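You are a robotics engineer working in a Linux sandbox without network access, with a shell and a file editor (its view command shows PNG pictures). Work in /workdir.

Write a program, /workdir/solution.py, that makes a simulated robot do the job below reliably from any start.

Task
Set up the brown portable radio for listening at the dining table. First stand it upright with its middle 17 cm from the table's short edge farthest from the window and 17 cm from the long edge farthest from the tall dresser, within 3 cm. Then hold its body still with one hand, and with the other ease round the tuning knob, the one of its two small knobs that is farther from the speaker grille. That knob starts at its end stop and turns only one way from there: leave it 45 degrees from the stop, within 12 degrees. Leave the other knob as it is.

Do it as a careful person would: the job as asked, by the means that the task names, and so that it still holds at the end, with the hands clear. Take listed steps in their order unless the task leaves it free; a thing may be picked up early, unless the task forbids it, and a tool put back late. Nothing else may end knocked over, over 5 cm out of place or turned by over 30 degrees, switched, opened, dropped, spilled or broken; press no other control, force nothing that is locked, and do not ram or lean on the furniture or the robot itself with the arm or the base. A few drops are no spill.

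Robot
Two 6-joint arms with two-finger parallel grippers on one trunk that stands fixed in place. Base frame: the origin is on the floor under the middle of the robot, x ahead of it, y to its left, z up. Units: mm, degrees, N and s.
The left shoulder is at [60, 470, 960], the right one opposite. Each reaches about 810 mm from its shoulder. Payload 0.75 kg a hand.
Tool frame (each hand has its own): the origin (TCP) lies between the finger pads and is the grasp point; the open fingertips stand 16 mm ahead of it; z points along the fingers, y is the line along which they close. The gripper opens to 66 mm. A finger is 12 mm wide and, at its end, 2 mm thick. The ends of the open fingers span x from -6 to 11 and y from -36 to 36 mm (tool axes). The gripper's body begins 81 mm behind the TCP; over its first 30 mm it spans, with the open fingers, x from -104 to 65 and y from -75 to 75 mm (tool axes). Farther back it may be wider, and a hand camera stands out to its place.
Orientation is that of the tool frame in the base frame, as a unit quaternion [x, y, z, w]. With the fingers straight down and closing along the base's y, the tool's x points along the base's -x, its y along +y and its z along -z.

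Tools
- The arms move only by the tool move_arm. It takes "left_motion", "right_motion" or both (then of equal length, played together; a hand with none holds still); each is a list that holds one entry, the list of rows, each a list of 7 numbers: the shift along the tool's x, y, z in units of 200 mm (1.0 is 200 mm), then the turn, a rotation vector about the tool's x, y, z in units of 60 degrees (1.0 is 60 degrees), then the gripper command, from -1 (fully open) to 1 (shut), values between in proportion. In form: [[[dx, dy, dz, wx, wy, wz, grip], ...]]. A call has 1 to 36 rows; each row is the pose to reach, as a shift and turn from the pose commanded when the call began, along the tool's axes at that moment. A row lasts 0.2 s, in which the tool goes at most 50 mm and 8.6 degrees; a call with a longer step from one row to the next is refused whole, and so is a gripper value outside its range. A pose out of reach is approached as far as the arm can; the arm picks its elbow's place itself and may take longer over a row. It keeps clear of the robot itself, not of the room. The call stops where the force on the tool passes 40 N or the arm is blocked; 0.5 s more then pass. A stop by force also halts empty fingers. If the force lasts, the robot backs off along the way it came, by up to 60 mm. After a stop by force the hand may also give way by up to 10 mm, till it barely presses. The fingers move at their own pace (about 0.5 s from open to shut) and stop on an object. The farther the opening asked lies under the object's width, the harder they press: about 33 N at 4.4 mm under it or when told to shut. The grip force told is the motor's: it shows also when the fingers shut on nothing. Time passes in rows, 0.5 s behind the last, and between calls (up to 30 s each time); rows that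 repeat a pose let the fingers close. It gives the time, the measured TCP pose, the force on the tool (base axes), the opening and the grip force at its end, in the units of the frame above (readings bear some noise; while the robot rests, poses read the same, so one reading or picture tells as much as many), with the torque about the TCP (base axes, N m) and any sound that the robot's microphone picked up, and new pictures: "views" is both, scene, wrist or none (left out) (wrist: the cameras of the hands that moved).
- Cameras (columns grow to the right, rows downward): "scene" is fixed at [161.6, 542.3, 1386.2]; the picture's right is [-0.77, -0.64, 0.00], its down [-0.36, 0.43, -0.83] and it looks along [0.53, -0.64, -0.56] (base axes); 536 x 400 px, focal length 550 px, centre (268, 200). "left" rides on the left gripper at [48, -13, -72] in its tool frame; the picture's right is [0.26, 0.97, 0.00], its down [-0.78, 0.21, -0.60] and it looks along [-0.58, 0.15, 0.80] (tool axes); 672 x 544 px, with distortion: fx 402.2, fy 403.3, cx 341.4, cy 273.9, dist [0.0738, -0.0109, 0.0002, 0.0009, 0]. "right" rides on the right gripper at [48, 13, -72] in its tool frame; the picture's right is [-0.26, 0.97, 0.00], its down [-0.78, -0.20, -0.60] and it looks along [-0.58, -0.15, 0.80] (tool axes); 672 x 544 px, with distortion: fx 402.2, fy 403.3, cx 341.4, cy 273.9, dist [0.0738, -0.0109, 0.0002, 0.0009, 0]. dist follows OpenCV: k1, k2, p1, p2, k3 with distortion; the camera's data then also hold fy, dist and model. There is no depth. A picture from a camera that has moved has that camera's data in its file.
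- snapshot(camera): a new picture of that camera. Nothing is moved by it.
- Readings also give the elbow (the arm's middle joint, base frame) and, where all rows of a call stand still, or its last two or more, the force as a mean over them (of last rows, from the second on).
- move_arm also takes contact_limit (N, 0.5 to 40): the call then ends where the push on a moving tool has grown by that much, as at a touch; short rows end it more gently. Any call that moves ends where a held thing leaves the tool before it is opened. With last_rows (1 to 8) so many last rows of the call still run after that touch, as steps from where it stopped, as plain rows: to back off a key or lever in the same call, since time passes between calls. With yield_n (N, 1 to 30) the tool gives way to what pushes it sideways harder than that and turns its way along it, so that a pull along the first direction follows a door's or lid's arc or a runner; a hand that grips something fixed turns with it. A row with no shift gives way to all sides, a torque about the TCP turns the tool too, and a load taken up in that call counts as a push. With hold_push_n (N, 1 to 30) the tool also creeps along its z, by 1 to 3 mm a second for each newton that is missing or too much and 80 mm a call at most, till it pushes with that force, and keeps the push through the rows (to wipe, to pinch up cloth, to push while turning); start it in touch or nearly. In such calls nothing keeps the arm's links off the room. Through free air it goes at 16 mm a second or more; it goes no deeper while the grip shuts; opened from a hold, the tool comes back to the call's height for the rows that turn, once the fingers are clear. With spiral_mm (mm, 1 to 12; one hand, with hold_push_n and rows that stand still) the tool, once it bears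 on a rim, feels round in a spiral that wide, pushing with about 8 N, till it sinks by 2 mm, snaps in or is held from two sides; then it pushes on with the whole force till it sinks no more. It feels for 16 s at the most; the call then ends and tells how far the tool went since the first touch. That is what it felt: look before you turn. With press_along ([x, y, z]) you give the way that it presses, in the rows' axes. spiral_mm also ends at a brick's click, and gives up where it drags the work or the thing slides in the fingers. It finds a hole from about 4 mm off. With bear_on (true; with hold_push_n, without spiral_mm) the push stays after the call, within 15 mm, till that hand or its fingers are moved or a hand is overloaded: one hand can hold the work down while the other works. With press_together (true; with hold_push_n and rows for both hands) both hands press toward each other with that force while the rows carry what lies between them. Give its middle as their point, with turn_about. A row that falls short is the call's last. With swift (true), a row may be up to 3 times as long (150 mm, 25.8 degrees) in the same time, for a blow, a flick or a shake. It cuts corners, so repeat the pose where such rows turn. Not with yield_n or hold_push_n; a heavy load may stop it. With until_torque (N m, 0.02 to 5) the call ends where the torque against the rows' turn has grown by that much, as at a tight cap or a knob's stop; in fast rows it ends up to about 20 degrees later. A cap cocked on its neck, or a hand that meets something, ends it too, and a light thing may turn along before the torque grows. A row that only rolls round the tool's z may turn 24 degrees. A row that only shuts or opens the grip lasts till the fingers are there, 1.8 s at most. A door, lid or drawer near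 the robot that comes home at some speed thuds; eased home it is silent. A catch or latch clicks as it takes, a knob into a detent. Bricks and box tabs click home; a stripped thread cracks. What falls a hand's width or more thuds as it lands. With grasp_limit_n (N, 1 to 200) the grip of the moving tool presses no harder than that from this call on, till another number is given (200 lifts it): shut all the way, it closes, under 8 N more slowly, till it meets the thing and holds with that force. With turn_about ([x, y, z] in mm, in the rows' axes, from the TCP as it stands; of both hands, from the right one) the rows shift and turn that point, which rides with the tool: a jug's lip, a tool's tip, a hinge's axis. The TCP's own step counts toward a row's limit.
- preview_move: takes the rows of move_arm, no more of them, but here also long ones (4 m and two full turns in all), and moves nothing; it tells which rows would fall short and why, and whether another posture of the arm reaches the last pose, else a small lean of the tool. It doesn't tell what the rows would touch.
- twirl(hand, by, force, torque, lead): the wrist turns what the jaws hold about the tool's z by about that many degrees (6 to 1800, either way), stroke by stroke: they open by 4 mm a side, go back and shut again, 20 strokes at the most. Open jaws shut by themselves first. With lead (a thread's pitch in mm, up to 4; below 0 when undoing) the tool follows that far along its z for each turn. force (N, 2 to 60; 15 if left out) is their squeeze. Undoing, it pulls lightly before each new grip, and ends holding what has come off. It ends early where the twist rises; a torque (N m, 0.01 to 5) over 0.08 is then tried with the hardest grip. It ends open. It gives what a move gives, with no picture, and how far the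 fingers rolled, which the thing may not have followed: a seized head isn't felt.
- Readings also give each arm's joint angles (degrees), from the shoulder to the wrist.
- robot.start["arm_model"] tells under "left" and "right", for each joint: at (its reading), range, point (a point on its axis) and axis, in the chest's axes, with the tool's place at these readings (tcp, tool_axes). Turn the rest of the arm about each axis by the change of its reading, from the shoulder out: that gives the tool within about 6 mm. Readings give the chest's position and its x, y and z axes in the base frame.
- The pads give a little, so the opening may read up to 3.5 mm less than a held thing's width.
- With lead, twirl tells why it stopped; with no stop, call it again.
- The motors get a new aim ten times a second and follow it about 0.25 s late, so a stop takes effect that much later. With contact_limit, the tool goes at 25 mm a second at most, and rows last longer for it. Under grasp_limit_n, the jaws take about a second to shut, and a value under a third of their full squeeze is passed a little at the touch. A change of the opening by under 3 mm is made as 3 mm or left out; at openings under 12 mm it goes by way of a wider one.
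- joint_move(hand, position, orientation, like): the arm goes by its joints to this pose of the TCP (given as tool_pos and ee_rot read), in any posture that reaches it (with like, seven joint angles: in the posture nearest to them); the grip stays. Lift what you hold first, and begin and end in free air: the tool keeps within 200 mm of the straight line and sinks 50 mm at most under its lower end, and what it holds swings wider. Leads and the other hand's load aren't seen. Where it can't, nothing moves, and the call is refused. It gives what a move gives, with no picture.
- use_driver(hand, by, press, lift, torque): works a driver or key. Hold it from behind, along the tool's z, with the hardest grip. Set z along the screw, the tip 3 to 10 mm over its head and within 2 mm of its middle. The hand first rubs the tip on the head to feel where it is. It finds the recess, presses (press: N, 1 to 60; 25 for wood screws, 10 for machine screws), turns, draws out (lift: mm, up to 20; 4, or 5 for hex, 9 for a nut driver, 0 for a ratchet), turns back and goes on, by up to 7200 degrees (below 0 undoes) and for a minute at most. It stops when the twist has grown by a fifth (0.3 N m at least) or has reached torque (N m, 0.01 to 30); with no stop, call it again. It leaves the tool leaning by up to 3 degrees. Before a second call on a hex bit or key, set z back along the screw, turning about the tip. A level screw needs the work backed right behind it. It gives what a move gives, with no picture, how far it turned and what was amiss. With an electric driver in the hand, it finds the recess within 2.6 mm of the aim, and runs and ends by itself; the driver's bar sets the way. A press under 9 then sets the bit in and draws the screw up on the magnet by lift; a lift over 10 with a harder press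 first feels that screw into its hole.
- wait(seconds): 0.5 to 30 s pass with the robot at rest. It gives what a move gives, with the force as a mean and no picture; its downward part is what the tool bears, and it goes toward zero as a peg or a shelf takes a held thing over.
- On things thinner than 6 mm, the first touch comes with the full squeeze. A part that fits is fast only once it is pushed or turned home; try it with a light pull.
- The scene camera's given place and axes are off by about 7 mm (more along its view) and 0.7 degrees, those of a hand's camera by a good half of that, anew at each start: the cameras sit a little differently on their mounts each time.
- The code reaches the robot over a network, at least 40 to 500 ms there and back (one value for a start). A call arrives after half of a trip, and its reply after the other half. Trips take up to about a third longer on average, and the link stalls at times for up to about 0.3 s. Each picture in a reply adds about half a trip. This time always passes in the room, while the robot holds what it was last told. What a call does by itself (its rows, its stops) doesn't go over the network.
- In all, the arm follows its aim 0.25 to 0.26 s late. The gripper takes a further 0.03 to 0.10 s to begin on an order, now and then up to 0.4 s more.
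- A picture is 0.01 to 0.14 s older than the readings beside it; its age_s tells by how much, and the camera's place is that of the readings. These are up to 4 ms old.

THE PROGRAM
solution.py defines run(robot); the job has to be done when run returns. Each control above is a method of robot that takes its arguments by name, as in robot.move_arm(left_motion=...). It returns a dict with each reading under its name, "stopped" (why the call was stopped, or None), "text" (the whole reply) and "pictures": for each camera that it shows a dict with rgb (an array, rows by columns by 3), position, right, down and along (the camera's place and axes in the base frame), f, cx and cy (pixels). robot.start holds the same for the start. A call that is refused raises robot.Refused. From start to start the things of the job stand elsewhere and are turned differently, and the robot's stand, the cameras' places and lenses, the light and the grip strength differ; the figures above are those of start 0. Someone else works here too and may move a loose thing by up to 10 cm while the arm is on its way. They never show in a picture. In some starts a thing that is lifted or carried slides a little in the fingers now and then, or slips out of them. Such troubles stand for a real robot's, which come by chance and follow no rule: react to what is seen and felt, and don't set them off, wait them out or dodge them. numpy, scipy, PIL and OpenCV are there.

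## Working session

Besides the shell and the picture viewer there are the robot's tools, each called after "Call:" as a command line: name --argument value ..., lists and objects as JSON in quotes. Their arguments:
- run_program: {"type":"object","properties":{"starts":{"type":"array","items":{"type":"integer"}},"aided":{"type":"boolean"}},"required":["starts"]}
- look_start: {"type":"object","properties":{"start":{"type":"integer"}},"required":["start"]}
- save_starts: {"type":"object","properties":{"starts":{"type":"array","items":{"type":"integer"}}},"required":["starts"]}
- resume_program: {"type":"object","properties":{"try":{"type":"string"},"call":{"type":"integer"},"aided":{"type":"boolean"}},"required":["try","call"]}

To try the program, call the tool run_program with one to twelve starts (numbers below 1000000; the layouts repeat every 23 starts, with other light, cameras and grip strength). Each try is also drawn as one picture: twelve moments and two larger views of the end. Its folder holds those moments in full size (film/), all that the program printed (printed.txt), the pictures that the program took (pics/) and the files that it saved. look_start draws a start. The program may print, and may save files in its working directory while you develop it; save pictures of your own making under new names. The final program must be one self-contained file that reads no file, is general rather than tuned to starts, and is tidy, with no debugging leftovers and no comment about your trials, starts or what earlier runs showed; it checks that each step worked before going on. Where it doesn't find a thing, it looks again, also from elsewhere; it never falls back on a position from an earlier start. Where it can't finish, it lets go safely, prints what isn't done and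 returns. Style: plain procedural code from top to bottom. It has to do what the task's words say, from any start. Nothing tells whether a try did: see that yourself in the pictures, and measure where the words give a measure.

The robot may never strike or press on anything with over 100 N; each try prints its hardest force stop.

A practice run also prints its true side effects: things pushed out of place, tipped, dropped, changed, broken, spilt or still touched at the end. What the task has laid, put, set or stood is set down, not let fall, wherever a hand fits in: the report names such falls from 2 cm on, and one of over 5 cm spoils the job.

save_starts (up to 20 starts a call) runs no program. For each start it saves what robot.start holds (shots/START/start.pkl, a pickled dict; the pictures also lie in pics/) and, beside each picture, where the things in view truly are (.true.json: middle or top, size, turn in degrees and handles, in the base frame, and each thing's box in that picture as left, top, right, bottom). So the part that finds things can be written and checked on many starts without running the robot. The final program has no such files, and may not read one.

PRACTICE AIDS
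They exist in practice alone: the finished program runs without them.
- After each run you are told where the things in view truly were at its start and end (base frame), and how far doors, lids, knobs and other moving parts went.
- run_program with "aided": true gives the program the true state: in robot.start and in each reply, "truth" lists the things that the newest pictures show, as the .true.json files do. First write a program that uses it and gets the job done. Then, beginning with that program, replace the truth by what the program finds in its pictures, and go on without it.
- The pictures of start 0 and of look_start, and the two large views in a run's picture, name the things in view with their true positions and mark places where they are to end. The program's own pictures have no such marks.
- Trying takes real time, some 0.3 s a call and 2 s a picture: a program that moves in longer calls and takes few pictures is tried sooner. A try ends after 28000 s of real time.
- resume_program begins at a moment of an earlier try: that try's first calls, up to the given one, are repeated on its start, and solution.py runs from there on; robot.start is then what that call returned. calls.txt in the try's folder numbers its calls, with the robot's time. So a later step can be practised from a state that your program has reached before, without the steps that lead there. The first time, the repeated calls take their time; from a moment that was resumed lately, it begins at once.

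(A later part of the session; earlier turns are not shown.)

```bash
cd /workdir && cat > tmp/n.sh <<'EOF'
#!/bin/bash
sed -e 's/place_and_hold/P/g; s/carry_radio/C/g; s/\.0\b//g; s/  */ /g; s/\[ /[/g; s/ \]/]/g; s/, / /g; s/^\[\([0-9]*\) [0-9.]*\]/\1/' $1/notes.txt | cut -c1-${2:-200}
EOF
tmp/n.sh runs/013_start4 190 | awk '!(/truth/ && substr($0,index($0,"truth"))==last){print} /truth/{last=substr($0,index($0,"truth"))}'
```

```text
0 truth [531 116 856] 0.00 0 760.00 [0 0]
1 mount left 1 0.62 [-6.3 -2.6 10.1]
2 mount right 1 0.97 [-0.9 -0.5 -3.6]
3 dev_move<run l n=7 [351. 259. 1102.] err [-0.2 0.3 2.1] 0.6 tau [3.1 2.2] F7 lead [-0.1 1.1 -0.5] gap 66 q [36 1 81 0 98 36] 
3 dev_move<run r n=7 [279. -102. 1101.] err [-0.3 0.5 0.7] 0.4 tau [3.8 2.6] F9 lead [0. 1.6 -0.1] gap 66 q [59 16 61 0 104 59] 
4 dev_move<look_round l n=14 [156. 223. 1152.] err [-3.5 2.9 1.5] 0.4 tau [1.8 -1.7] F13 lead [0.8 0.5 0.2] gap 66 q [73 -25 98 -6 92 19] 
4 dev_move<look_round r n=14 [157. -224. 1156.] err [-2.9 -3.6 5.5] 1.6 tau [2.1 -1.9] F15 lead [-0.5 0.2 0.2] gap 66 q [72 -26 98 -5 91 19] 
5 truth [531 116 856] 0.00 0 760.00 [0]
6 mount left 2 0.50 [-2.4 -0.3 -3.8]
7 mount right 2 0.89 [-1.1 0.4 -3.4]
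7 search scene sure 126 0.98 0.94 seen off [531.3 105.9 756.9] [0.1 0.4 -0.1]
7 search left sure 101 0.88 0.83 seen off [564.3 121.1 773.9] [1.9 -2.9 0.9]
7 search right sure 99 0.77 0.76 seen off [540.4 99.2 731.1] [-2.6 1.9 -0.3]
7 survey [545.3 108.7] -0.05 goal [467.3 64.2] corner yaw -44.93 off [78.1 44.6]
7 plan 21.59 left [30 15] [467.3 64.2] 22.50
7 looking [0. 35.]
8 dev_move<reach l n=13 [392. 189. 1049.] err [-2.7 -3.3 -3.3] 1.4 tau [-1.9 1.8] F14 lead [0.2 -0.7 -0.3] gap 66 q [48 1 95 -20 64 -39] 
9 truth [531 116 856] 0.00 0 760.00 [0 0]
9 mount left 3 1.00 [-1.4 -0.5 1.3]
9 sight left sure 89 0.82 0.80 seen off [-12.2 3.7 -3.5] [2. 1. -1.1] [7.5 2.5]
10 dev_move<reach l n=8 [522. 119. 1006.] err [-0.1 1.3 -1.7] 0.4 tau [-2.5 1.5] F18 lead [0.2 -0.8 -0.8] gap 34 q [42 24 73 -14 53 -48] 
11 dev_move<reach l n=3 [522. 118. 982.] err [0.1 -0.4 -1.4] 0.4 tau [-2.1 -1.8] F6 lead [0.1 -0.6 0.3] gap 34 q [42 25 76 -14 49 -47] 
12 watch right sure 108 0.84 0.79 seen off [-0.7 -0.6 0.4] [-0.3 -0.1 -0.2]
13 dev_move<reach l n=7 [546. 106. 949.] err [1.8 -0.3 1.9] 0.3 tau [-2.7 1.3] F18 lead [0. -0.5 -0.2] gap 34 q [41 32 71 -15 46 -47] 
14 dev_move<reach l n=2 [548. 110. 946.] err [4.3 3.6 -1.2] 0.7 tau [0.7 -1.5] F12 lead [0.3 0.7 0.5] gap 34 q [41 32 72 -16 46 -46] 
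15 dev_move<reach l n=2 [547. 110. 945.] err [3.5 3.9 -1.7] 0.6 tau [1.4 0.3] F4 lead [-0.1 1. 0.7] gap 34 q [41 32 72 -15 46 -47] 
16 dev_move<set_opening l n=1 [546. 110. 944.] err [0. 0. 0.] 0 tau [0.4 -1.4] F11 lead [0. 1. 0.4] gap 9 q [41 32 72 -15 46 -47] 
17 truth [536 116 857] 0.00 3 759.00 [0 0]
18 dev_move<hoist l n=2 [543. 110. 943.] err [-3.7 0.3 -4.3] 0.8 tau [7.4 4.4] F15 lead [0.2 2.9 -0.3] gap 9 q [41 32 72 -15 47 -47] 
19 truth [535 116 857] 0.00 2 759.00 [0 0]
19 watch right sure 110 0.86 0.83 seen off [6.2 -1.3 3.3] [-0.2 0.7 0.5]
20 dev_move<hoist l n=2 [546. 110. 949.] err [-2. 1.8 -5.] 0.8 tau [7.9 6.1] F21 lead [0.1 2.8 -0.9] gap 9 q [41 32 71 -15 48 -47] 
21 truth [538 115 862] 0.00 2 762.00 [0 0]
21 watch right sure 111 0.87 0.81 seen off [6.8 -2.4 3.6] [-0.7 -0.2 0.2]
22 dev_move<hoist l n=2 [549. 108. 960.] err [0.2 0.4 0.9] 0 tau [6.7 5.2] F18 lead [0.1 2.4 -0.8] gap 9 q [41 32 69 -14 49 -48] 
23 truth [541 112 874] 0.00 2 774.00 [0 0]
23 watch right sure 109 0.85 0.85 seen off [6.5 -2.9 4.8] [-0.6 -1. -0.]
24 dev_move<hoist l n=2 [548. 108. 960.] err [-0. -0.3 0.9] 0.2 tau [6.7 5.1] F18 lead [0. 2.6 -0.6] gap 9 q [41 32 69 -14 49 -48] 
25 truth [541 111 874] 0.00 2 773.00 [0 0]
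25 watch right sure 108 0.84 0.85 seen off [7.2 -2.5 4.3] [-0.5 -1.1 -0.]
26 dev_move<hoist l n=5 [533. 94. 961.] err [1.7 -0.1 1.3] 0.4 tau [6.9 2.7] F14 lead [-0. 2.8 -0.3] gap 9 q [44 32 69 -21 51 -36] 
27 truth [526 98 874] 6.00 2 774.00 [0 0]
27 watch right sure 111 0.87 0.83 seen off [4.9 -3.5 3.6] [-0.9 -0.2 -0.1]
28 dev_move<hoist l n=5 [513. 81. 960.] err [1.4 -1.2 0.] 0.5 tau [7.6 2.8] F16 lead [-0.1 2.9 -0.3] gap 9 q [48 32 69 -25 54 -25] 
29 truth [505 85 873] 11.00 2 773.00 [0 0]
29 watch right sure 107 0.84 0.79 seen off [3.5 -3.5 3.6] [-0.6 -0.5 -0.1]
30 dev_move<hoist l n=5 [490. 71. 959.] err [-0.4 -1. -1.1] 0.3 tau [8. 2.] F20 lead [-0.1 2.7 -0.4] gap 9 q [52 32 69 -29 58 -16] 
31 truth [481 76 872] 16.00 2 773.00 [0 0]
31 watch right sure 111 0.87 0.80 seen off [0.8 -4. 4.] [-0.4 -0.4 0.]
32 dev_move<hoist l n=5 [468. 66. 958.] err [-0.6 1.4 -1.9] 0.5 tau [6.5 4.2] F14 lead [-0.1 2.4 -0.5] gap 9 q [55 32 69 -32 63 -7] 
33 truth [458 70 871] 22.00 2 772.00 [0 0]
33 watch right sure 104 0.81 0.79 seen off [-0.8 -5.1 3.2] [-1.4 -0.3 -0.3]
34 dev_move<hoist l n=2 [467. 65. 958.] err [-0.3 -0.3 4.5] 0.4 tau [4.7 1.2] F12 lead [0. 2.2 0.4] gap 9 q [55 32 69 -32 63 -6] 
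35 dev_move<hoist l n=2 [468. 64. 954.] err [-0.1 -1.2 -0.6] 0.4 tau [6.2 0.9] F19 lead [0.1 2.7 0.1] gap 9 q [55 32 70 -33 61 -6] 
36 dev_move<hoist l n=2 [467. 66. 948.] err [-0.2 0.2 -1.8] 0.4 tau [6.7 1.] F20 lead [0.1 2.5 -0.3] gap 9 q [55 32 71 -33 61 -6] 
37 dev_move<hoist l n=2 [466. 67. 946.] err [-0. -0.3 1.7] 0.4 tau [5.3 0.2] F19 lead [0.1 2.3 0.1] gap 9 q [55 32 71 -33 60 -5] 
38 dev_move<hoist l n=2 [466. 65. 944.] err [0.5 -2.7 2.6] 0.6 tau [6.6 0.3] F23 lead [0.2 2.6 0.5] gap 9 q [55 32 72 -34 60 -4] 
39 dev_move<hoist l n=2 [466. 64. 944.] err [0.1 -3.7 3.4] 1 tau [5.1 -1.3] F27 lead [0.6 2.3 0.7] gap 9 q [56 32 72 -34 59 -4] 
40 dev_move<relax l n=2 [466. 64. 944.] err [0.2 0.2 0.] 0.1 tau [0.1 0.1] F1 lead [0.5 0. 0.4] gap 9 q [55 32 72 -34 59 -4] 
41 truth [458 70 857] 23.00 1 760.00 [0 0]
41 watch right sure 101 0.79 0.77 seen off [0.6 -2.3 1.7] [0.5 0.4 0.3]
42 dev_move<set_opening l n=1 [469. 67. 944.] err [0. 0. 0.] 0 tau [-1.4 -0.9] F3 lead [0.1 -0. 0.3] gap 34 q [55 32 72 -34 59 -3] 
43 dev_move<leave_handle l n=7 [438. 71. 982.] err [-1. 1.1 -11.2] 1.6 tau [3.8 -0.] F14 lead [0. 2. 0.5] gap 34 q [58 27 73 -33 66 -4] 
44 dev_move<leave_handle l n=4 [408. 69. 1055.] err [-0.5 -1.3 1.5] 0.6 tau [3.4 2.1] F7 lead [0.1 1.8 -0.4] gap 34 q [61 21 68 -32 74 -6] 
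45 dev_move<look_round l n=15 [158. 224. 1154.] err [-1.8 4. 3.7] 1 tau [2.2 -1.] F11 lead [0.9 0.7 0.2] gap 66 q [76 -24 98 -10 92 22] 
45 dev_move<look_round r n=15 [158. -220. 1146.] err [-2.1 0.4 -3.7] 1 tau [-1.1 2.1] F13 lead [-0.8 -1. -0.7] gap 66 q [72 -21 96 -4 94 17] 
46 truth [458 69 856] 23.00 0 760.00 [0]
48 search scene sure 113 0.88 0.88 seen off [458. 60.2 756.5] [-0. 1.1 22.3]
48 search left sure 109 0.85 0.83 seen off [468. 68.2 768.6] [-0.9 0.2 22.8]
48 search right sure 117 0.91 0.88 seen off [467.3 59.4 760.6] [-0. -0. 23.]
48 survey [464.4 62.6] 22.40 goal [460.7 64.6] corner yaw -45.17 off [3.7 -2.]
48 looking [0. 35.]
49 dev_move<reach l n=11 [294. 80. 1044.] err [-6.5 -1.4 -1.5] 1.5 tau [-1.7 1.8] F16 lead [0.3 -0.6 -0.5] gap 66 q [68 13 78 -21 83 15] 
50 truth [458 69 856] 23.00 0 760.00 [0 0]
50 sight left sure 104 0.88 0.82 seen off [-5.4 -2.6 -0.4] [0.8 -0.7 -1.3] [6.3 1.7]
51 dev_move<reach l n=8 [443. 118. 1014.] err [1. 1.3 0.7] 0.4 tau [-1.8 1.9] F18 lead [0.2 -0.7 -0.6] gap 34 q [41 19 75 6 67 -29] 
52 dev_move<reach l n=3 [443. 118. 989.] err [1.1 1.4 0.6] 0.1 tau [-2.6 -2.1] F7 lead [0. -0.8 0.1] gap 34 q [41 20 79 6 63 -29] 
53 watch right sure 122 0.95 0.88 seen off [-0.6 -0. 0.6] [-0.1 -0.3 0.]
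54 dev_move<reach l n=8 [453. 108. 947.] err [5.2 5.6 -0.5] 0.5 tau [-2.7 -1.8] F6 lead [0. -0.7 0.2] gap 34 q [41 24 80 6 57 -30] 
55 dev_move<reach l n=2 [449. 103. 946.] err [0.8 0.7 -1.8] 0.2 tau [-2. -0.5] F5 lead [-0.1 -0.6 0.1] gap 34 q [42 24 80 6 57 -29] 
56 dev_move<set_opening l n=1 [447. 101. 946.] err [0. 0. 0.] 0 tau [-2.1 -0.8] F5 lead [0.2 -0.5 0.1] gap 17 q [42 24 80 6 57 -29] 
57 dev_move<hold_radio l n=4 [450. 98. 932.] err [-0.1 0.8 -0.3] 0.3 tau [-2.8 -1.9] F6 lead [0.1 -0.7 0.3] gap 17 q [42 26 80 6 55 -29] 
58 dev_move<hold_radio l n=3 [450. 98. 927.] err [0.2 0.1 -4.5] 0.2 tau [-6.8 -2.9] F14 lead [0.1 -1.7 0.3] gap 17 q [42 26 80 6 55 -29] 
59 dev_move<hold_radio l n=3 [450. 98. 927.] err [0. 0. 0.] 0 tau [-8.4 -4.] F17 lead [0.1 -2.1 0.3] gap 17 q [42 26 80 6 55 -29] 
60 dev_move<set_opening l n=1 [449. 97. 928.] err [0. 0. 0.] 0 tau [-8.5 -3.8] F17 lead [0.2 -2. 0.5] gap 7 q [42 26 80 6 55 -29] 
61 truth [460 70 856] 23.00 1 760.00 [0 0]
63 watch right sure 120 0.94 0.86 seen off [1.9 0.1 0.1] [-0.1 0.5 0.]
63 hold [-1. -0.1 -4.3] -0.00
63 like [71.7 22. 0. 115.8 78.4 -44.1 -78.4]
64 dev_move<swing_to r n=1 [324. -100. 933.] err [-1.3 1.8 -0.6] 0.5 tau [-1.4 -1.7] F6 lead [-0.1 0.1 -0.1] gap 66 q [70 12 124 81 -41 -53] 
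65 sight right sure 50 1.00 0.91 seen off [-8.6 13.4 7.9] [2.4 -0.5 1.4] [8.8 2.9]
66 dev_move<reach r n=10 [388. -86. 810.] err [2.3 -8.8 -13.1] 2.4 tau [-2.3 1.9] F14 lead [-0.3 0.3 -0.6] gap 66 q [62 36 115 58 -41 -29] 
67 dev_move<reach r n=2 [387. -83. 809.] err [2.1 -5.9 -14.1] 1.7 tau [1.7 1.8] F6 lead [0.1 1.8 -0.5] gap 66 q [62 36 115 56 -40 -27] 
68 dev_move<reach r n=2 [386. -77. 820.] err [0.1 -0. -4.] 0.4 tau [3. 0.3] F10 lead [0.2 2.4 -0.4] gap 66 q [63 35 115 56 -41 -27] 
69 sight right sure 64 0.94 0.94 seen off [-1.4 -3.3 -2.4] [-0.5 0. -0.3] [3.8 0.6]
69 pointer 1.00 [1. -0.2]
70 dev_move<reach r n=12 [402. -66. 823.] err [-0.5 0.4 0.2] 0.7 tau [-2.1 2.2] F15 lead [0.2 0.3 -0.9] gap 39 q [65 40 106 73 -47 -61] 
71 sight right sure 46 0.94 0.87 seen off [-0.2 2.3 2.3] [0.5 -0.3 0.2] [2.3 0.6]
72 dev_move<reach r n=3 [427. -59. 823.] err [1.2 -2.4 0.1] 0.6 tau [-1.4 2.6] F16 lead [-0.2 0.2 -0.9] gap 39 q [62 42 101 74 -45 -65] 
73 dev_move<reach r n=2 [428. -58. 823.] err [2. -0.7 -0.] 0.3 tau [-1.9 2.] F14 lead [0. 0.3 -0.6] gap 39 q [62 42 101 74 -45 -66] 
74 sight right sure 44 0.92 0.91 seen off [-0.3 0.6 0.4] [0.2 0.1 -0.4] [1.6 0.5]
75 dev_move<reach r n=4 [445. -49. 824.] err [0.1 0.4 0.7] 0.4 tau [-2.2 2.1] F16 lead [-0.2 0.2 -1.] gap 39 q [61 43 97 74 -44 -67] 
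77 dev_move<set_opening r n=1 [444. -48. 823.] err [0. 0. 0.] 0 tau [-1.7 1.9] F14 lead [-0.2 0.3 -0.9] gap 27 q [61 44 97 74 -44 -67] 
78 truth [460 70 856] 23.00 1 760.00 [0.3 0]
79 dev_move<twist_knob r n=23 [449. -59. 821.] err [2. -4.7 -3.] 1.4 tau [2.6 -1.5] F14 lead [0.1 2.4 0.1] gap 27 q [53 39 108 32 -33 8] 
80 truth [460 70 856] 23.00 1 760.00 [46.4 0]
82 dev_move<set_opening r n=1 [449. -59. 821.] err [0. 0. 0.] 0 tau [0.2 -0.6] F3 lead [0.2 2.4 0.] gap 39 q [53 39 108 32 -33 8] 
83 dev_move<twist_knob r n=6 [417. -70. 821.] err [0.2 2.1 0.4] 0.8 tau [3.4 -1.8] F17 lead [0.2 2.6 0.3] gap 39 q [56 36 115 32 -38 10] 
84 dev_move<reach r n=10 [385. -77. 824.] err [-0.7 -0.6 0.9] 0.3 tau [3.3 -0.5] F13 lead [0.2 2.3 0.1] gap 39 q [63 34 116 57 -41 -27] 
85 sight right sure 51 0.93 0.87 seen off [0.1 -3.2 -3.4] [-0.6 0.5 0.] [3.7 0.8]
85 pointer 1.16 [48. -0.6]
85 turned 49.11
86 dev_move<leave_knob r n=7 [326. -100. 886.] err [0.9 1.8 2.5] 0.9 tau [3.1 -1.8] F16 lead [0.2 2.2 0.3] gap 39 q [70 19 127 69 -43 -35] 
87 dev_move<relax l n=2 [449. 97. 927.] err [-0. -0.1 -0.2] 0.1 tau [2.6 0.9] F6 lead [0.3 1.4 -0.3] gap 7 q [42 26 80 6 55 -29] 
88 dev_move<relax l n=2 [449. 97. 927.] err [0.1 0.1 0.1] 0 tau [-0. -1.] F6 lead [0.2 0.3 -0.1] gap 7 q [42 26 80 6 55 -29] 
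89 dev_move<set_opening l n=1 [450. 97. 928.] err [0. 0. 0.] 0 tau [0. 0.6] F3 lead [0.2 0.3 -0.2] gap 34 q [42 26 80 6 55 -29] 
90 dev_move<leave_handle l n=7 [444. 113. 976.] err [1.2 -1. -8.] 0.8 tau [3.6 2.3] F8 lead [0.3 1.7 -0.4] gap 34 q [41 22 78 6 63 -29] 
91 dev_move<leave_handle l n=4 [411. 114. 1045.] err [-1.6 -0.4 1.3] 0.5 tau [3.6 2.3] F8 lead [0.1 1.5 -0.4] gap 34 q [44 15 75 4 71 -26] 
92 truth [459 69 856] 23.00 0 760.00 [46.4 0]
```

View /workdir/runs/013_start4/film.png

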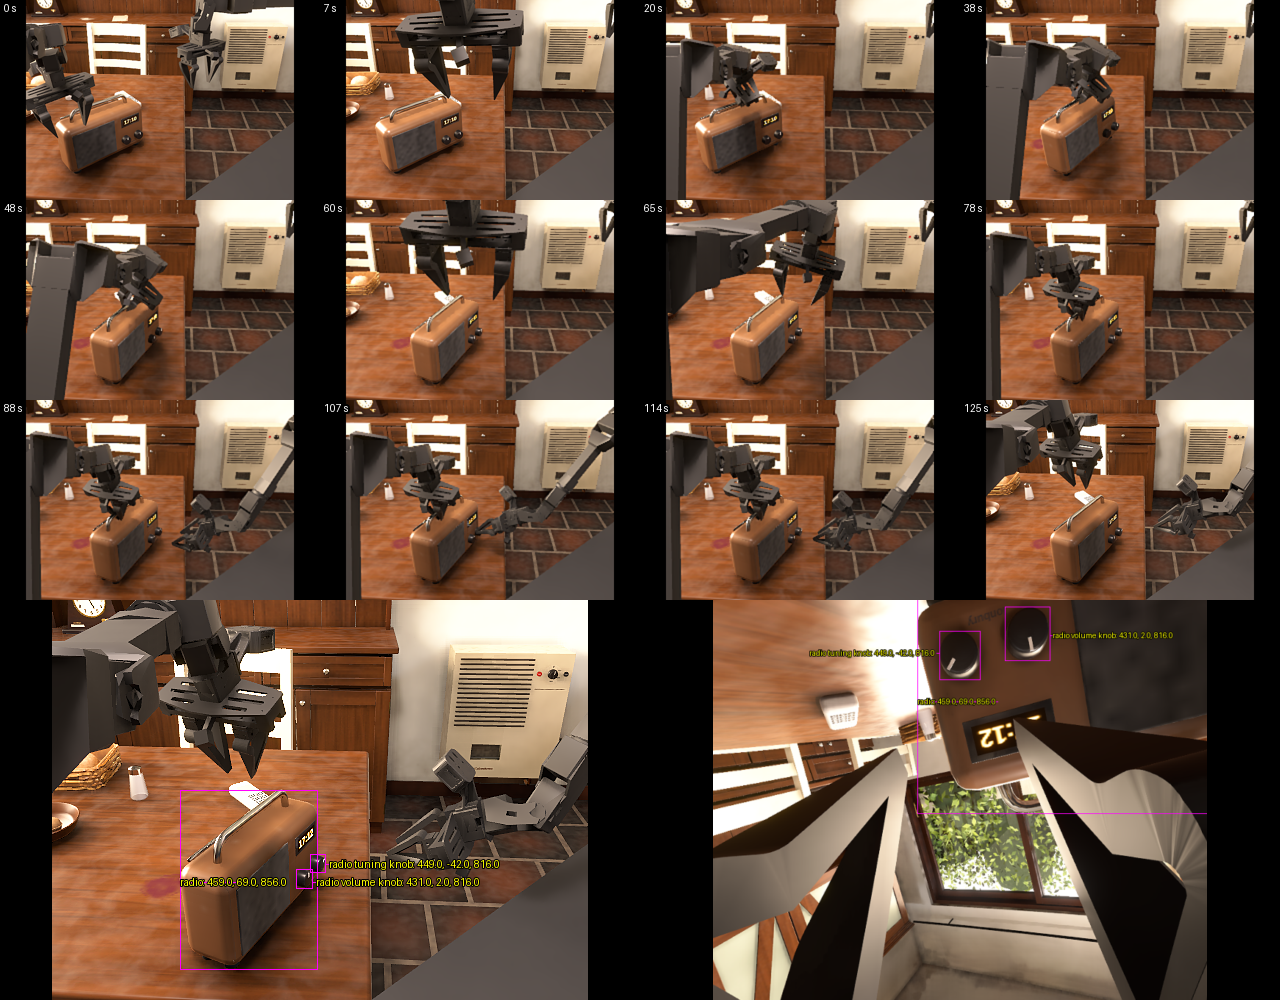

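```bash
cd /workdir && ls && ls dev tmp runs | head -100 && cat build.sh && wc -l dev/*.py
```

```text
__pycache__
build.sh
dev
pics
runs
shots
solution.py
start0
tmp
xb.sh
dev:
dev.py
e1.py
e2.py
lib0.py
p0_head.py
p1_see.py
p2_table.py
p3_arm.py
p4_place.py
p5_knob.py
p6_run.py
x1.py

runs:
003_start0
004_start1
004_start15
004_start16
004_start22
004_start4
004_start8
005_start2
005_start4
006_start4
007_start4
008_start4
009_start3
010_start3
011_start4
012_start0
013_start2
013_start4

tmp:
M.pkl
a.png
b.png
cal.py
ev.py
fitf.py
fitm.py
geo.py
kin.py
n.sh
sheet.py
sheet0.png
sheet1.png
sheet2.png
sheet3.png
summ.py
t1.py
t10.py
t11.py
t12.py
t2.py
t3.py
t4.py
t5.py
t6.py
t7.py
t8.py
t9.py
x2.py
xlib.py
zoom.py
#!/bin/bash
# build.sh [final]
cd /workdir
if [ "$1" = final ]; then
  for f in dev/p?_*.py; do cat $f; echo; done | grep -v '#DEV' | sed -e 's/Refused as why:/Refused:/' | python3 -c "import sys; print(sys.stdin.read().rstrip())" > solution.py
else
  for f in dev/p?_*.py dev/dev.py; do cat $f; echo; done > solution.py
fi
python3 -m py_compile solution.py && wc -l solution.py
   72 dev/dev.py
   19 dev/e1.py
   39 dev/e2.py
   51 dev/lib0.py
  128 dev/p0_head.py
  254 dev/p1_see.py
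   73 dev/p2_table.py
  225 dev/p3_arm.py
  172 dev/p4_place.py
  116 dev/p5_knob.py
   29 dev/p6_run.py
   18 dev/x1.py
 1196 total
```

```bash
cd /workdir && cat dev/p0_head.py dev/p1_see.py
```

```text
"""Stand the radio near the table's corner, hold it, and turn its tuning knob by 45 degrees.

Lengths are in mm and angles in degrees. A pose is a 4 x 4 matrix. The radio's frame has its
origin on the table under its middle, x toward its back, y toward the grille's end and z up.
"""
import cv2
import numpy as np
from scipy.spatial.transform import Rotation

# The job.
FROM_EDGES = 170.0
KNOB_TURN = 45.0

# The room: the robot stands at the table's corner that is farthest from window and dresser.
TABLE_Z = 760.0
TABLE_RIM = 22.0  # how much of the top's side shows as wood from beyond the edge

# The radio.
BODY_LOW, BODY_HIGH = np.array([-43.5, -130.0, 8.5]), np.array([43.5, 130.0, 155.7])
BODY_ROUNDING = 21.0
FRONT_X = -43.8
GRILLE = (-44.8, -18.3, 112.9, 27.2, 137.1)  # x, then from and to in y and in z
DISPLAY = (-43.2, -108.5, -41.9, 98.8, 131.0)
TUNING_KNOB, VOLUME_KNOB = np.array([-57.3, -98.7, 56.0]), np.array([-57.3, -51.7, 56.0])  # faces
KNOB_RADIUS, KNOB_FOOT_RADIUS = 13.1, 12.8
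HANDLE_Z, HANDLE_RADIUS, HANDLE_HALF = 183.0, 5.0, 68.0  # its straight part

# The robot.
HANDS = ("left", "right")
SIDE = {"left": 1, "right": -1}
SHOULDER = {hand: np.array([60.0, 470.0 * side, 960.0]) for hand, side in SIDE.items()}
UPPER_ARM, FOREARM, HAND_LENGTH = 306.0, 300.0, 200.0
SHOULDER_STIFFNESS, ELBOW_STIFFNESS = 2.3, 5.0  # N m a degree
FIRST_LEADS = np.array([[0.2, 1.5, 0.35], [-0.2, -1.1, -0.35]])  # see play
HOLDING_TORQUE = 7.0  # N m: the shoulder neither sinks under the radio nor trips the force stop
WIDE_OPEN = 66.0
# A finger's outline in tool axes, y counted outward from its pad: back, tip and inner edge.
FINGER = np.array([[14.2, 14.3, -14.0], [8.7, 1.8, 14.0], [8.7, 0.0, 14.0], [-1.1, 0.0, 14.0],
                   [-19.1, 5.1, -34.0]])

# How the work is done.
# The left hand's x, y and z, and how far it is turned inward and raised; the right one mirrors it.
LOOKOUTS = ((160, 220, 1150, 53, 16), (190, 140, 1170, 25, 20), (210, 300, 1170, 65, 10))
FINAL_YAWS = np.arange(0, 56, 2.5)  # the front toward the right arm, which turns the knob
HANDLE_IN_FINGERS = np.array([3.0, 0.0, 2.0])
HANDLE_OPENING = 34.0
LIFT = 16.0
HOLD_ASIDE, HOLD_Z = 45.0, 172.0  # the holding hand's place, with its fingertips on the body's top
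KNOB_IN_FINGERS = np.array([4.0, 0.0, 9.0])
KNOB_OPENING = 39.0

X, Y, Z = np.eye(3)
FINGERS_DOWN = np.diag([-1.0, 1.0, -1.0])
GRIP_LEANS = np.array([(forward, sideways) for forward in range(0, 61, 5) for sideways in range(-10, 36, 5)])


class GiveUp(Exception):
    """The job cannot be carried on."""


# ---------------------------------------------------------------- geometry

def unit(v):
    return v / np.linalg.norm(v, axis=-1, keepdims=True)


def turn(axis, degrees):
    vectors = np.multiply.outer(degrees, axis)
    return Rotation.from_rotvec(vectors.reshape(-1, 3), degrees=True).as_matrix().reshape(vectors.shape + (3,))


def pose(axes, place):
    place = np.asarray(place, float)
    result = np.zeros(np.broadcast_shapes(np.shape(axes)[:-2], place.shape[:-1]) + (4, 4))
    result[..., :3, :3], result[..., :3, 3], result[..., 3, 3] = axes, place, 1.0
    return result


def inverse(frame):
    return np.linalg.inv(frame)


def carry_points(frame, points):
    return points @ np.swapaxes(frame[..., :3, :3], -1, -2) + frame[..., None, :3, 3]


def rotation_vector(axes):
    return Rotation.from_matrix(axes).as_rotvec(degrees=True)


def bearing(v):
    return np.degrees(np.arctan2(v[1], v[0]))


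def upright(place, yaw):
    """The pose of a thing that stands on the table, or the poses of many."""
    return pose(turn(Z, yaw), np.insert(np.asarray(place, float)[..., :2], 2, TABLE_Z, -1))


def grid(*ranges):
    return np.stack(np.meshgrid(*ranges, indexing="ij"), -1).reshape(-1, len(ranges))


def segment(start, end, count, margin=0.08):
    """Points along a straight line, and its direction at each."""
    start, end = np.array(start, float), np.array(end, float)
    points = start + np.linspace(margin, 1 - margin, count)[:, None] * (end - start)
    return points, np.tile(unit(end - start), (count, 1))



def shifted(frame, shift):
    return pose(frame[..., :3, :3], frame[..., :3, 3] + shift)


def ahead_of(tool, distance):
    return shifted(tool, distance * tool[:3, 2])


def between(start, end, share):
    swing = rotation_vector(end[:3, :3] @ start[:3, :3].T)
    return pose(turn(swing, share) @ start[:3, :3], start[:3, 3] + share * (end[:3, 3] - start[:3, 3]))


def apart(one, other):
    """The distance and the angle between two poses."""
    step = inverse(one) @ other
    return np.linalg.norm(step[:3, 3]), np.linalg.norm(rotation_vector(step[:3, :3]))

# ---------------------------------------------------------------- pictures

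def make_view(picture):
    """An undistorted picture with its camera's pose and the cues that the searches use."""
    lens = np.array([[picture["f"], 0, picture["cx"] - 0.5],
                     [0, picture.get("fy", picture["f"]), picture["cy"] - 0.5], [0, 0, 1]])
    distortion = np.array(picture.get("dist", np.zeros(5)), float)
    rgb = np.ascontiguousarray(picture["rgb"][..., :3]).astype(np.float32)
    free = cv2.undistort(np.ones(rgb.shape[:2], np.float32), lens, distortion) > 0.99
    free = cv2.erode(free.astype(np.uint8), np.ones((7, 7), np.uint8), borderValue=0)
    rgb = cv2.GaussianBlur(cv2.undistort(rgb, lens, distortion), (0, 0), 0.7)
    brown = (rgb[..., 0] - rgb[..., 2]) / (rgb.sum(2) + 30)
    light = np.log(rgb + 15)
    axes = Rotation.from_matrix(np.array([picture[k] for k in ("right", "down", "along")]).T)
    return {"lens": lens, "camera": pose(axes.as_matrix(), picture["position"]), "free": free,
            "brown": brown, "light": light, "wood": light[..., 0] + 2 * brown,
            "cues": np.dstack([3 * brown, light])}


def project(view, camera, points):
    """Pixels of points, for one camera pose or many, given in the points' frame."""
    local = (points - camera[..., None, :3, 3]) @ camera[..., :3, :3]
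    flat = local[..., :2] / np.maximum(local[..., 2:], 1.0)
    flat[local[..., 2] < 5] = -9.0
    return flat * np.diag(view["lens"])[:2] + view["lens"][:2, 2]


def sample(image, pixels):
    """The picture's values between its pixels; zero outside it."""
    flat = pixels.reshape(-1, pixels.shape[-2], 2).astype(np.float32)
    parts = [cv2.remap(image, flat[i:i + 30000], None, cv2.INTER_LINEAR)
             for i in range(0, len(flat), 30000)]
    return np.concatenate(parts).reshape(pixels.shape[:-1] + image.shape[2:])


def edge_normals(view, camera, points, along, outward):
    pixels = project(view, camera, points)
    tangent = project(view, camera, points + 0.1 * along) - pixels
    normal = unit(tangent[:, ::-1] * [-1, 1] + 1e-9)
    side = ((project(view, camera, points + 0.1 * outward) - pixels) * normal).sum(1)
    return pixels, normal * np.where(side < 0, -1, 1)[:, None]


def steps_across(image, pixels, normal, reach):
    """How much the picture rises across each point of an outline, at offsets up to reach."""
    offsets = np.arange(-np.ceil(reach) - 1.5, np.ceil(reach) + 1.6, 0.5)
    lines = pixels[:, None] + offsets[:, None] * normal[:, None]
    beside = 1.5 * (normal[:, ::-1] * [-1, 1])[:, None]
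    profile = sum(sample(image, lines + k * beside) for k in (-1, 0, 1)) / 3
    return offsets[2:-2], profile[:, 4:] - profile[:, :-4]


def strongest(offsets, steps, reach):
    """Offset and height of the best step on each line; near ones are preferred."""
    best = np.clip(np.argmax(steps * np.exp(-0.5 * (offsets / reach) ** 2), 1), 1, len(offsets) - 2)
    before, peak, after = (steps[np.arange(len(best)), best + k] for k in (-1, 0, 1))
    fine = np.clip(0.5 * (before - after) / np.minimum(before - 2 * peak + after, -1e-6), -1, 1)
    return offsets[best] + 0.5 * fine, peak


def improve_camera(view, camera, expected, spread, points, normal, miss, weight):
    """One least-squares step that brings an outline onto its edges.

    spread tells how far the camera may be turned (3) and shifted (3) from the expected pose.
    """
    rays = points - camera[:3, 3]
    local = rays @ camera[:3, :3]
    pull = normal * np.diag(view["lens"])[:2] / np.maximum(local[:, 2:], 1.0)
    pull = np.c_[pull, -(pull * local[:, :2]).sum(1) / np.maximum(local[:, 2], 1.0)]
    pull = pull @ camera[:3, :3].T
    slope = -np.c_[np.radians(np.cross(rays, pull)), pull]
    away = np.r_[rotation_vector(camera[:3, :3] @ expected[:3, :3].T), camera[:3, 3] - expected[:3, 3]]
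    stiffness = 1 / np.square(spread)
    step = np.linalg.solve(slope.T * weight @ slope + np.diag(stiffness),
                           slope.T @ (weight * miss) - stiffness * away)
    turned = Rotation.from_rotvec(step[:3], degrees=True).as_matrix() @ camera[:3, :3]
    return pose(turned, camera[:3, 3] + step[3:])


# ---------------------------------------------------------------- the fingers in a hand's picture

def finger_corners(side, gap):
    return (FINGER + [0, gap / 2, 0]) * [1, side, 1]


def finger_outline(gap):
    parts = []
    for side in (1, -1):
        corners = finger_corners(side, gap)
        for a, b, count, out in ((1, 0, 14, (1, side, 0)), (2, 3, 8, (0, -side, 1)),
                                 (3, 4, 16, (-1, -side, 0))):
            parts.append((*segment(corners[a], corners[b], count), np.tile(out, (count, 1))))
    return [np.vstack(part) for part in zip(*parts)]


def fit_mount(view, cues, nominal):
    """Where the camera sits on its hand, from where the grey fingers show in its mean picture."""
    points, along, outward = finger_outline(WIDE_OPEN)
    _, normal = edge_normals(view, nominal, points, along, outward)
    shifts = grid(np.arange(-11, 11.1), np.arange(-11, 11.1), np.arange(-18, 18.1, 2))
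    shifts = shifts @ nominal[:3, :3].T
    pixels = project(view, pose(nominal[:3, :3], nominal[:3, 3] + shifts), points)
    brown = cv2.GaussianBlur(cues[..., 0], (0, 0), 1.5)
    contrast = sample(brown, pixels + 4 * normal) - sample(brown, pixels - 4 * normal)
    mount = pose(nominal[:3, :3], nominal[:3, 3] + shifts[np.argmax(np.tanh(contrast / 0.2).sum(1))])
    for reach in (6, 4, 3, 3):
        pixels, normal = edge_normals(view, mount, points, along, outward)
        offsets, steps = steps_across(cues, pixels, normal, reach)
        miss, height = strongest(offsets, np.linalg.norm(steps, axis=2), reach)
        weight = np.minimum(height / 0.3, 1) / (1 + (3 * miss / reach) ** 2) ** 2 / 4
        mount = improve_camera(view, mount, nominal, [0.25] * 3 + [4] * 3, points, normal, miss, weight)
    return mount, np.mean((height > 0.1) & (np.abs(miss) < 2))


def hide_fingers(view, mount, gap):
    hidden = np.zeros_like(view["free"])
    for side in (1, -1):
        back, tip, corner, heel, inner = project(view, mount, finger_corners(side, gap))
        shape = [tip + 900 * unit(back - tip), tip, corner, heel, heel + 900 * unit(inner - heel)]
        cv2.fillPoly(hidden, [np.array(shape).astype(np.int32)], 1)
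    view["free"][cv2.dilate(hidden, np.ones((11, 11), np.uint8)) > 0] = 0


# ---------------------------------------------------------------- finding the radio

def rims(centres, along, radius, eye):
    """The two lines where a round bar ends as seen from eye: points, directions and normals."""
    toward = eye - centres
    toward -= (toward * along).sum(1, keepdims=True) * along
    near = np.minimum(radius / np.linalg.norm(toward, axis=1, keepdims=True), 1)
    across = np.cross(along, unit(toward)) * np.sqrt(1 - near ** 2)
    normal = np.vstack([near * unit(toward) + across, near * unit(toward) - across])
    return np.tile(centres, (2, 1)) + radius * normal, np.tile(along, (2, 1)), normal


def radio_outline(eye):
    """The radio's edges that show from eye: points, directions, outward sides, and whether
    each parts something grey from the brown front."""
    parts = []

    def add(points, along, outward, on_front, shows):
        outward = np.broadcast_to(outward, points.shape)
        parts.append((points[shows], along[shows], outward[shows], np.full(shows.sum(), on_front)))

    def facing(points):
        return -unit(eye - points)[:, 0]

    for (x, y0, y1, z0, z1), count in ((GRILLE, 14), (DISPLAY, 8)):
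        for a, b, out in (((y0, z0), (y1, z0), -Z), ((y0, z1), (y1, z1), Z),
                          ((y0, z0), (y0, z1), -Y), ((y1, z0), (y1, z1), Y)):
            points, along = segment((x, *a), (x, *b), count)
            points[(eye - points) @ out > 0, 0] = FRONT_X
            add(points, along, out, True, facing(points) > 0.15)
    spokes = turn(X, np.arange(0, 360, 18)) @ Y
    for knob in (TUNING_KNOB, VOLUME_KNOB):
        foot = np.array([FRONT_X, *knob[1:]]) + KNOB_FOOT_RADIUS * spokes
        foot_shows = ((eye - foot) * spokes).sum(1, keepdims=True) > 0
        points = np.where(foot_shows, foot, knob + KNOB_RADIUS * spokes)
        add(points, np.cross(X, spokes), spokes, True, facing(points) > 0.15)
    low, high = BODY_LOW + BODY_ROUNDING, BODY_HIGH - BODY_ROUNDING
    for axis, count in ((0, 5), (1, 18), (2, 10)):
        for signs in ((-1, -1), (-1, 1), (1, -1), (1, 1)):
            signs = np.insert(signs, axis, 0)
            ends = np.where(signs > 0, high, low), np.where(signs < 0, low, high)
            points, along, normal = rims(*segment(*ends, count, 0.03), BODY_ROUNDING, eye)
            add(points, along, normal, False, (normal * signs >= 0).all(1))
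    bar = segment((0, -HANDLE_HALF, HANDLE_Z), (0, HANDLE_HALF, HANDLE_Z), 14, 0.02)
    points, along, normal = rims(*bar, HANDLE_RADIUS, eye)
    add(points, along, normal, False, (normal[:, 2] > 0) & (eye[2] > BODY_HIGH[2]))
    return [np.concatenate(part) for part in zip(*parts)]


def follow_outline(view, camera, expected, spread, reaches):
    """Refines a camera pose in the radio's frame; also counts the edges that agree with it."""
    for reach in reaches:
        points, along, outward, on_front = radio_outline(camera[:3, 3])
        pixels, normal = edge_normals(view, camera, points, along, outward)
        shows = sample(view["free"], pixels) > 0
        offsets, steps = steps_across(view["cues"], pixels, normal, reach)
        steps = np.where(on_front[:, None], 1.5 * steps[..., 0] + 0.2 * steps[..., 1],
                         0.6 * np.linalg.norm(steps, axis=2))
        miss, height = strongest(offsets, steps, reach)
        found = shows & (height > 0.06)
        weight = found * np.minimum(height / 0.2, 1) * np.where(on_front, 1, 0.5)
        weight *= 1 / (1 + (2.5 * miss / reach) ** 2) ** 2 / max(1.5, reach / 3) ** 2
        camera = improve_camera(view, camera, expected, spread, points, normal, miss, weight)
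    agrees = found & (np.abs(miss) < 0.6 * reach)
    return {"camera": camera, "front": (agrees & on_front).sum(), "edges": agrees.sum(),
            "front_share": (agrees & on_front).sum() / max((shows & on_front).sum(), 1),
            "share": agrees.sum() / max(shows.sum(), 1)}


def front_likeness(view, cameras):
    """For many camera poses, how well the picture shows grey grille and knobs on a brown front."""
    grey = [grid([-44], np.linspace(-8, 103, 6), np.linspace(38, 127, 5))]
    grey += [knob + 6 * grid([1], [-1, 0, 1], [-1, 0, 1]) for knob in (TUNING_KNOB, VOLUME_KNOB)]
    brown = [grid([-43], [-29], np.linspace(30, 135, 10)), grid([-43], np.linspace(-112, -40, 9), [85]),
             grid([-43], [-75], [40, 56, 70]), grid([-41], [-120, 122], np.linspace(30, 135, 7)),
             grid([-41], np.linspace(-105, 105, 9), [20, 146])]
    points = np.vstack(grey + brown)
    label = np.where(np.arange(len(points)) < len(np.vstack(grey)), -1.0, 1.0)
    soft = np.clip(cv2.GaussianBlur(view["brown"], (0, 0), 1.5), 0.03, 0.33)
    scores = []
    for batch in np.array_split(cameras, len(cameras) // 4000 + 1):
        pixels = project(view, batch, points)
        shows = sample(view["free"], pixels).astype(np.float32)
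        count = shows.sum(1, keepdims=True) + 1e-6
        seen, wanted = (shows * (v - (shows * v).sum(1, keepdims=True) / count)
                        for v in (sample(soft, pixels), label))
        match = (seen * wanted).sum(1) / np.sqrt(((seen ** 2).sum(1) + 0.1) * ((wanted ** 2).sum(1) + 1))
        ahead = unit(batch[:, :3, 3] - [-43, 0, 80])[:, 0] < -0.15
        scores.append(match * (count[:, 0] / len(points)) ** 0.3 * ahead)
    return np.concatenate(scores)


def best_of(view, cameras, tilt_spread, tries):
    """Refines the likeliest of the camera poses; gives the radio's pose as this camera sees it."""
    scores = front_likeness(view, cameras)
    marks = project(view, cameras, np.array([TUNING_KNOB, [-44, 110, 135], [-44, -18, 28]]))
    best = None
    for _ in range(tries):
        pick = np.argmax(scores)
        size = view["lens"][0, 0] / np.linalg.norm(cameras[pick, :3, 3] - [-43, 0, 80])
        scores[np.linalg.norm(marks - marks[pick], axis=2).max(1) < 12 * size] = -1
        level = view["camera"].copy()
        level[:3, :3] = turn(Z, bearing(cameras[pick, :3, 0]) - bearing(level[:3, 0])) @ level[:3, :3]
        level[:3, 3] = *cameras[pick, :2, 3], view["camera"][2, 3] - TABLE_Z
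        fit = follow_outline(view, cameras[pick], level, [tilt_spread] * 2 + [30, 300, 300, 12],
                             np.maximum(size * np.array([12, 12, 9, 6, 4, 3, 2, 1.3, 1.3]), 2.5))
        if best is None or fit["front"] * fit["front_share"] > best["front"] * best["front_share"]:
            best = fit
        if best["front"] >= 70 and best["front_share"] > 0.85:
            break
    best["radio"] = view["camera"] @ inverse(best["camera"])
    best["sure"] = best["front"] >= (45 if size < 2 else 30) and best["front_share"] > 0.65
    return best


def search_radio(view, tilt_spread):
    """Looks for the radio all over the near part of the table."""
    places = grid(np.arange(280, 800, 10), np.arange(-330, 420, 10), np.arange(-72, 73, 12))
    radios = pose(turn(Z, places[:, 2]), np.c_[places[:, :2], np.full(len(places), TABLE_Z)])
    return best_of(view, inverse(radios) @ view["camera"], tilt_spread, 10)


def refind_radio(view, radio):
    """Looks for the radio about where it was, allowing for the hand's unknown lean."""
    camera = inverse(radio) @ view["camera"]
    changes = grid(np.arange(-9, 9.1), np.arange(-9, 9.1), [-6, -3, 0, 3, 6], [-0.08, 0, 0.08])
    leans = Rotation.from_rotvec(changes[:, :3], degrees=True).as_matrix()
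    places = camera[:3, 3] + changes[:, 3:] * (camera[:3, 3] - [-43, -30, 80])
    return best_of(view, pose(camera[:3, :3] @ leans, places), 3.5, 6)
```

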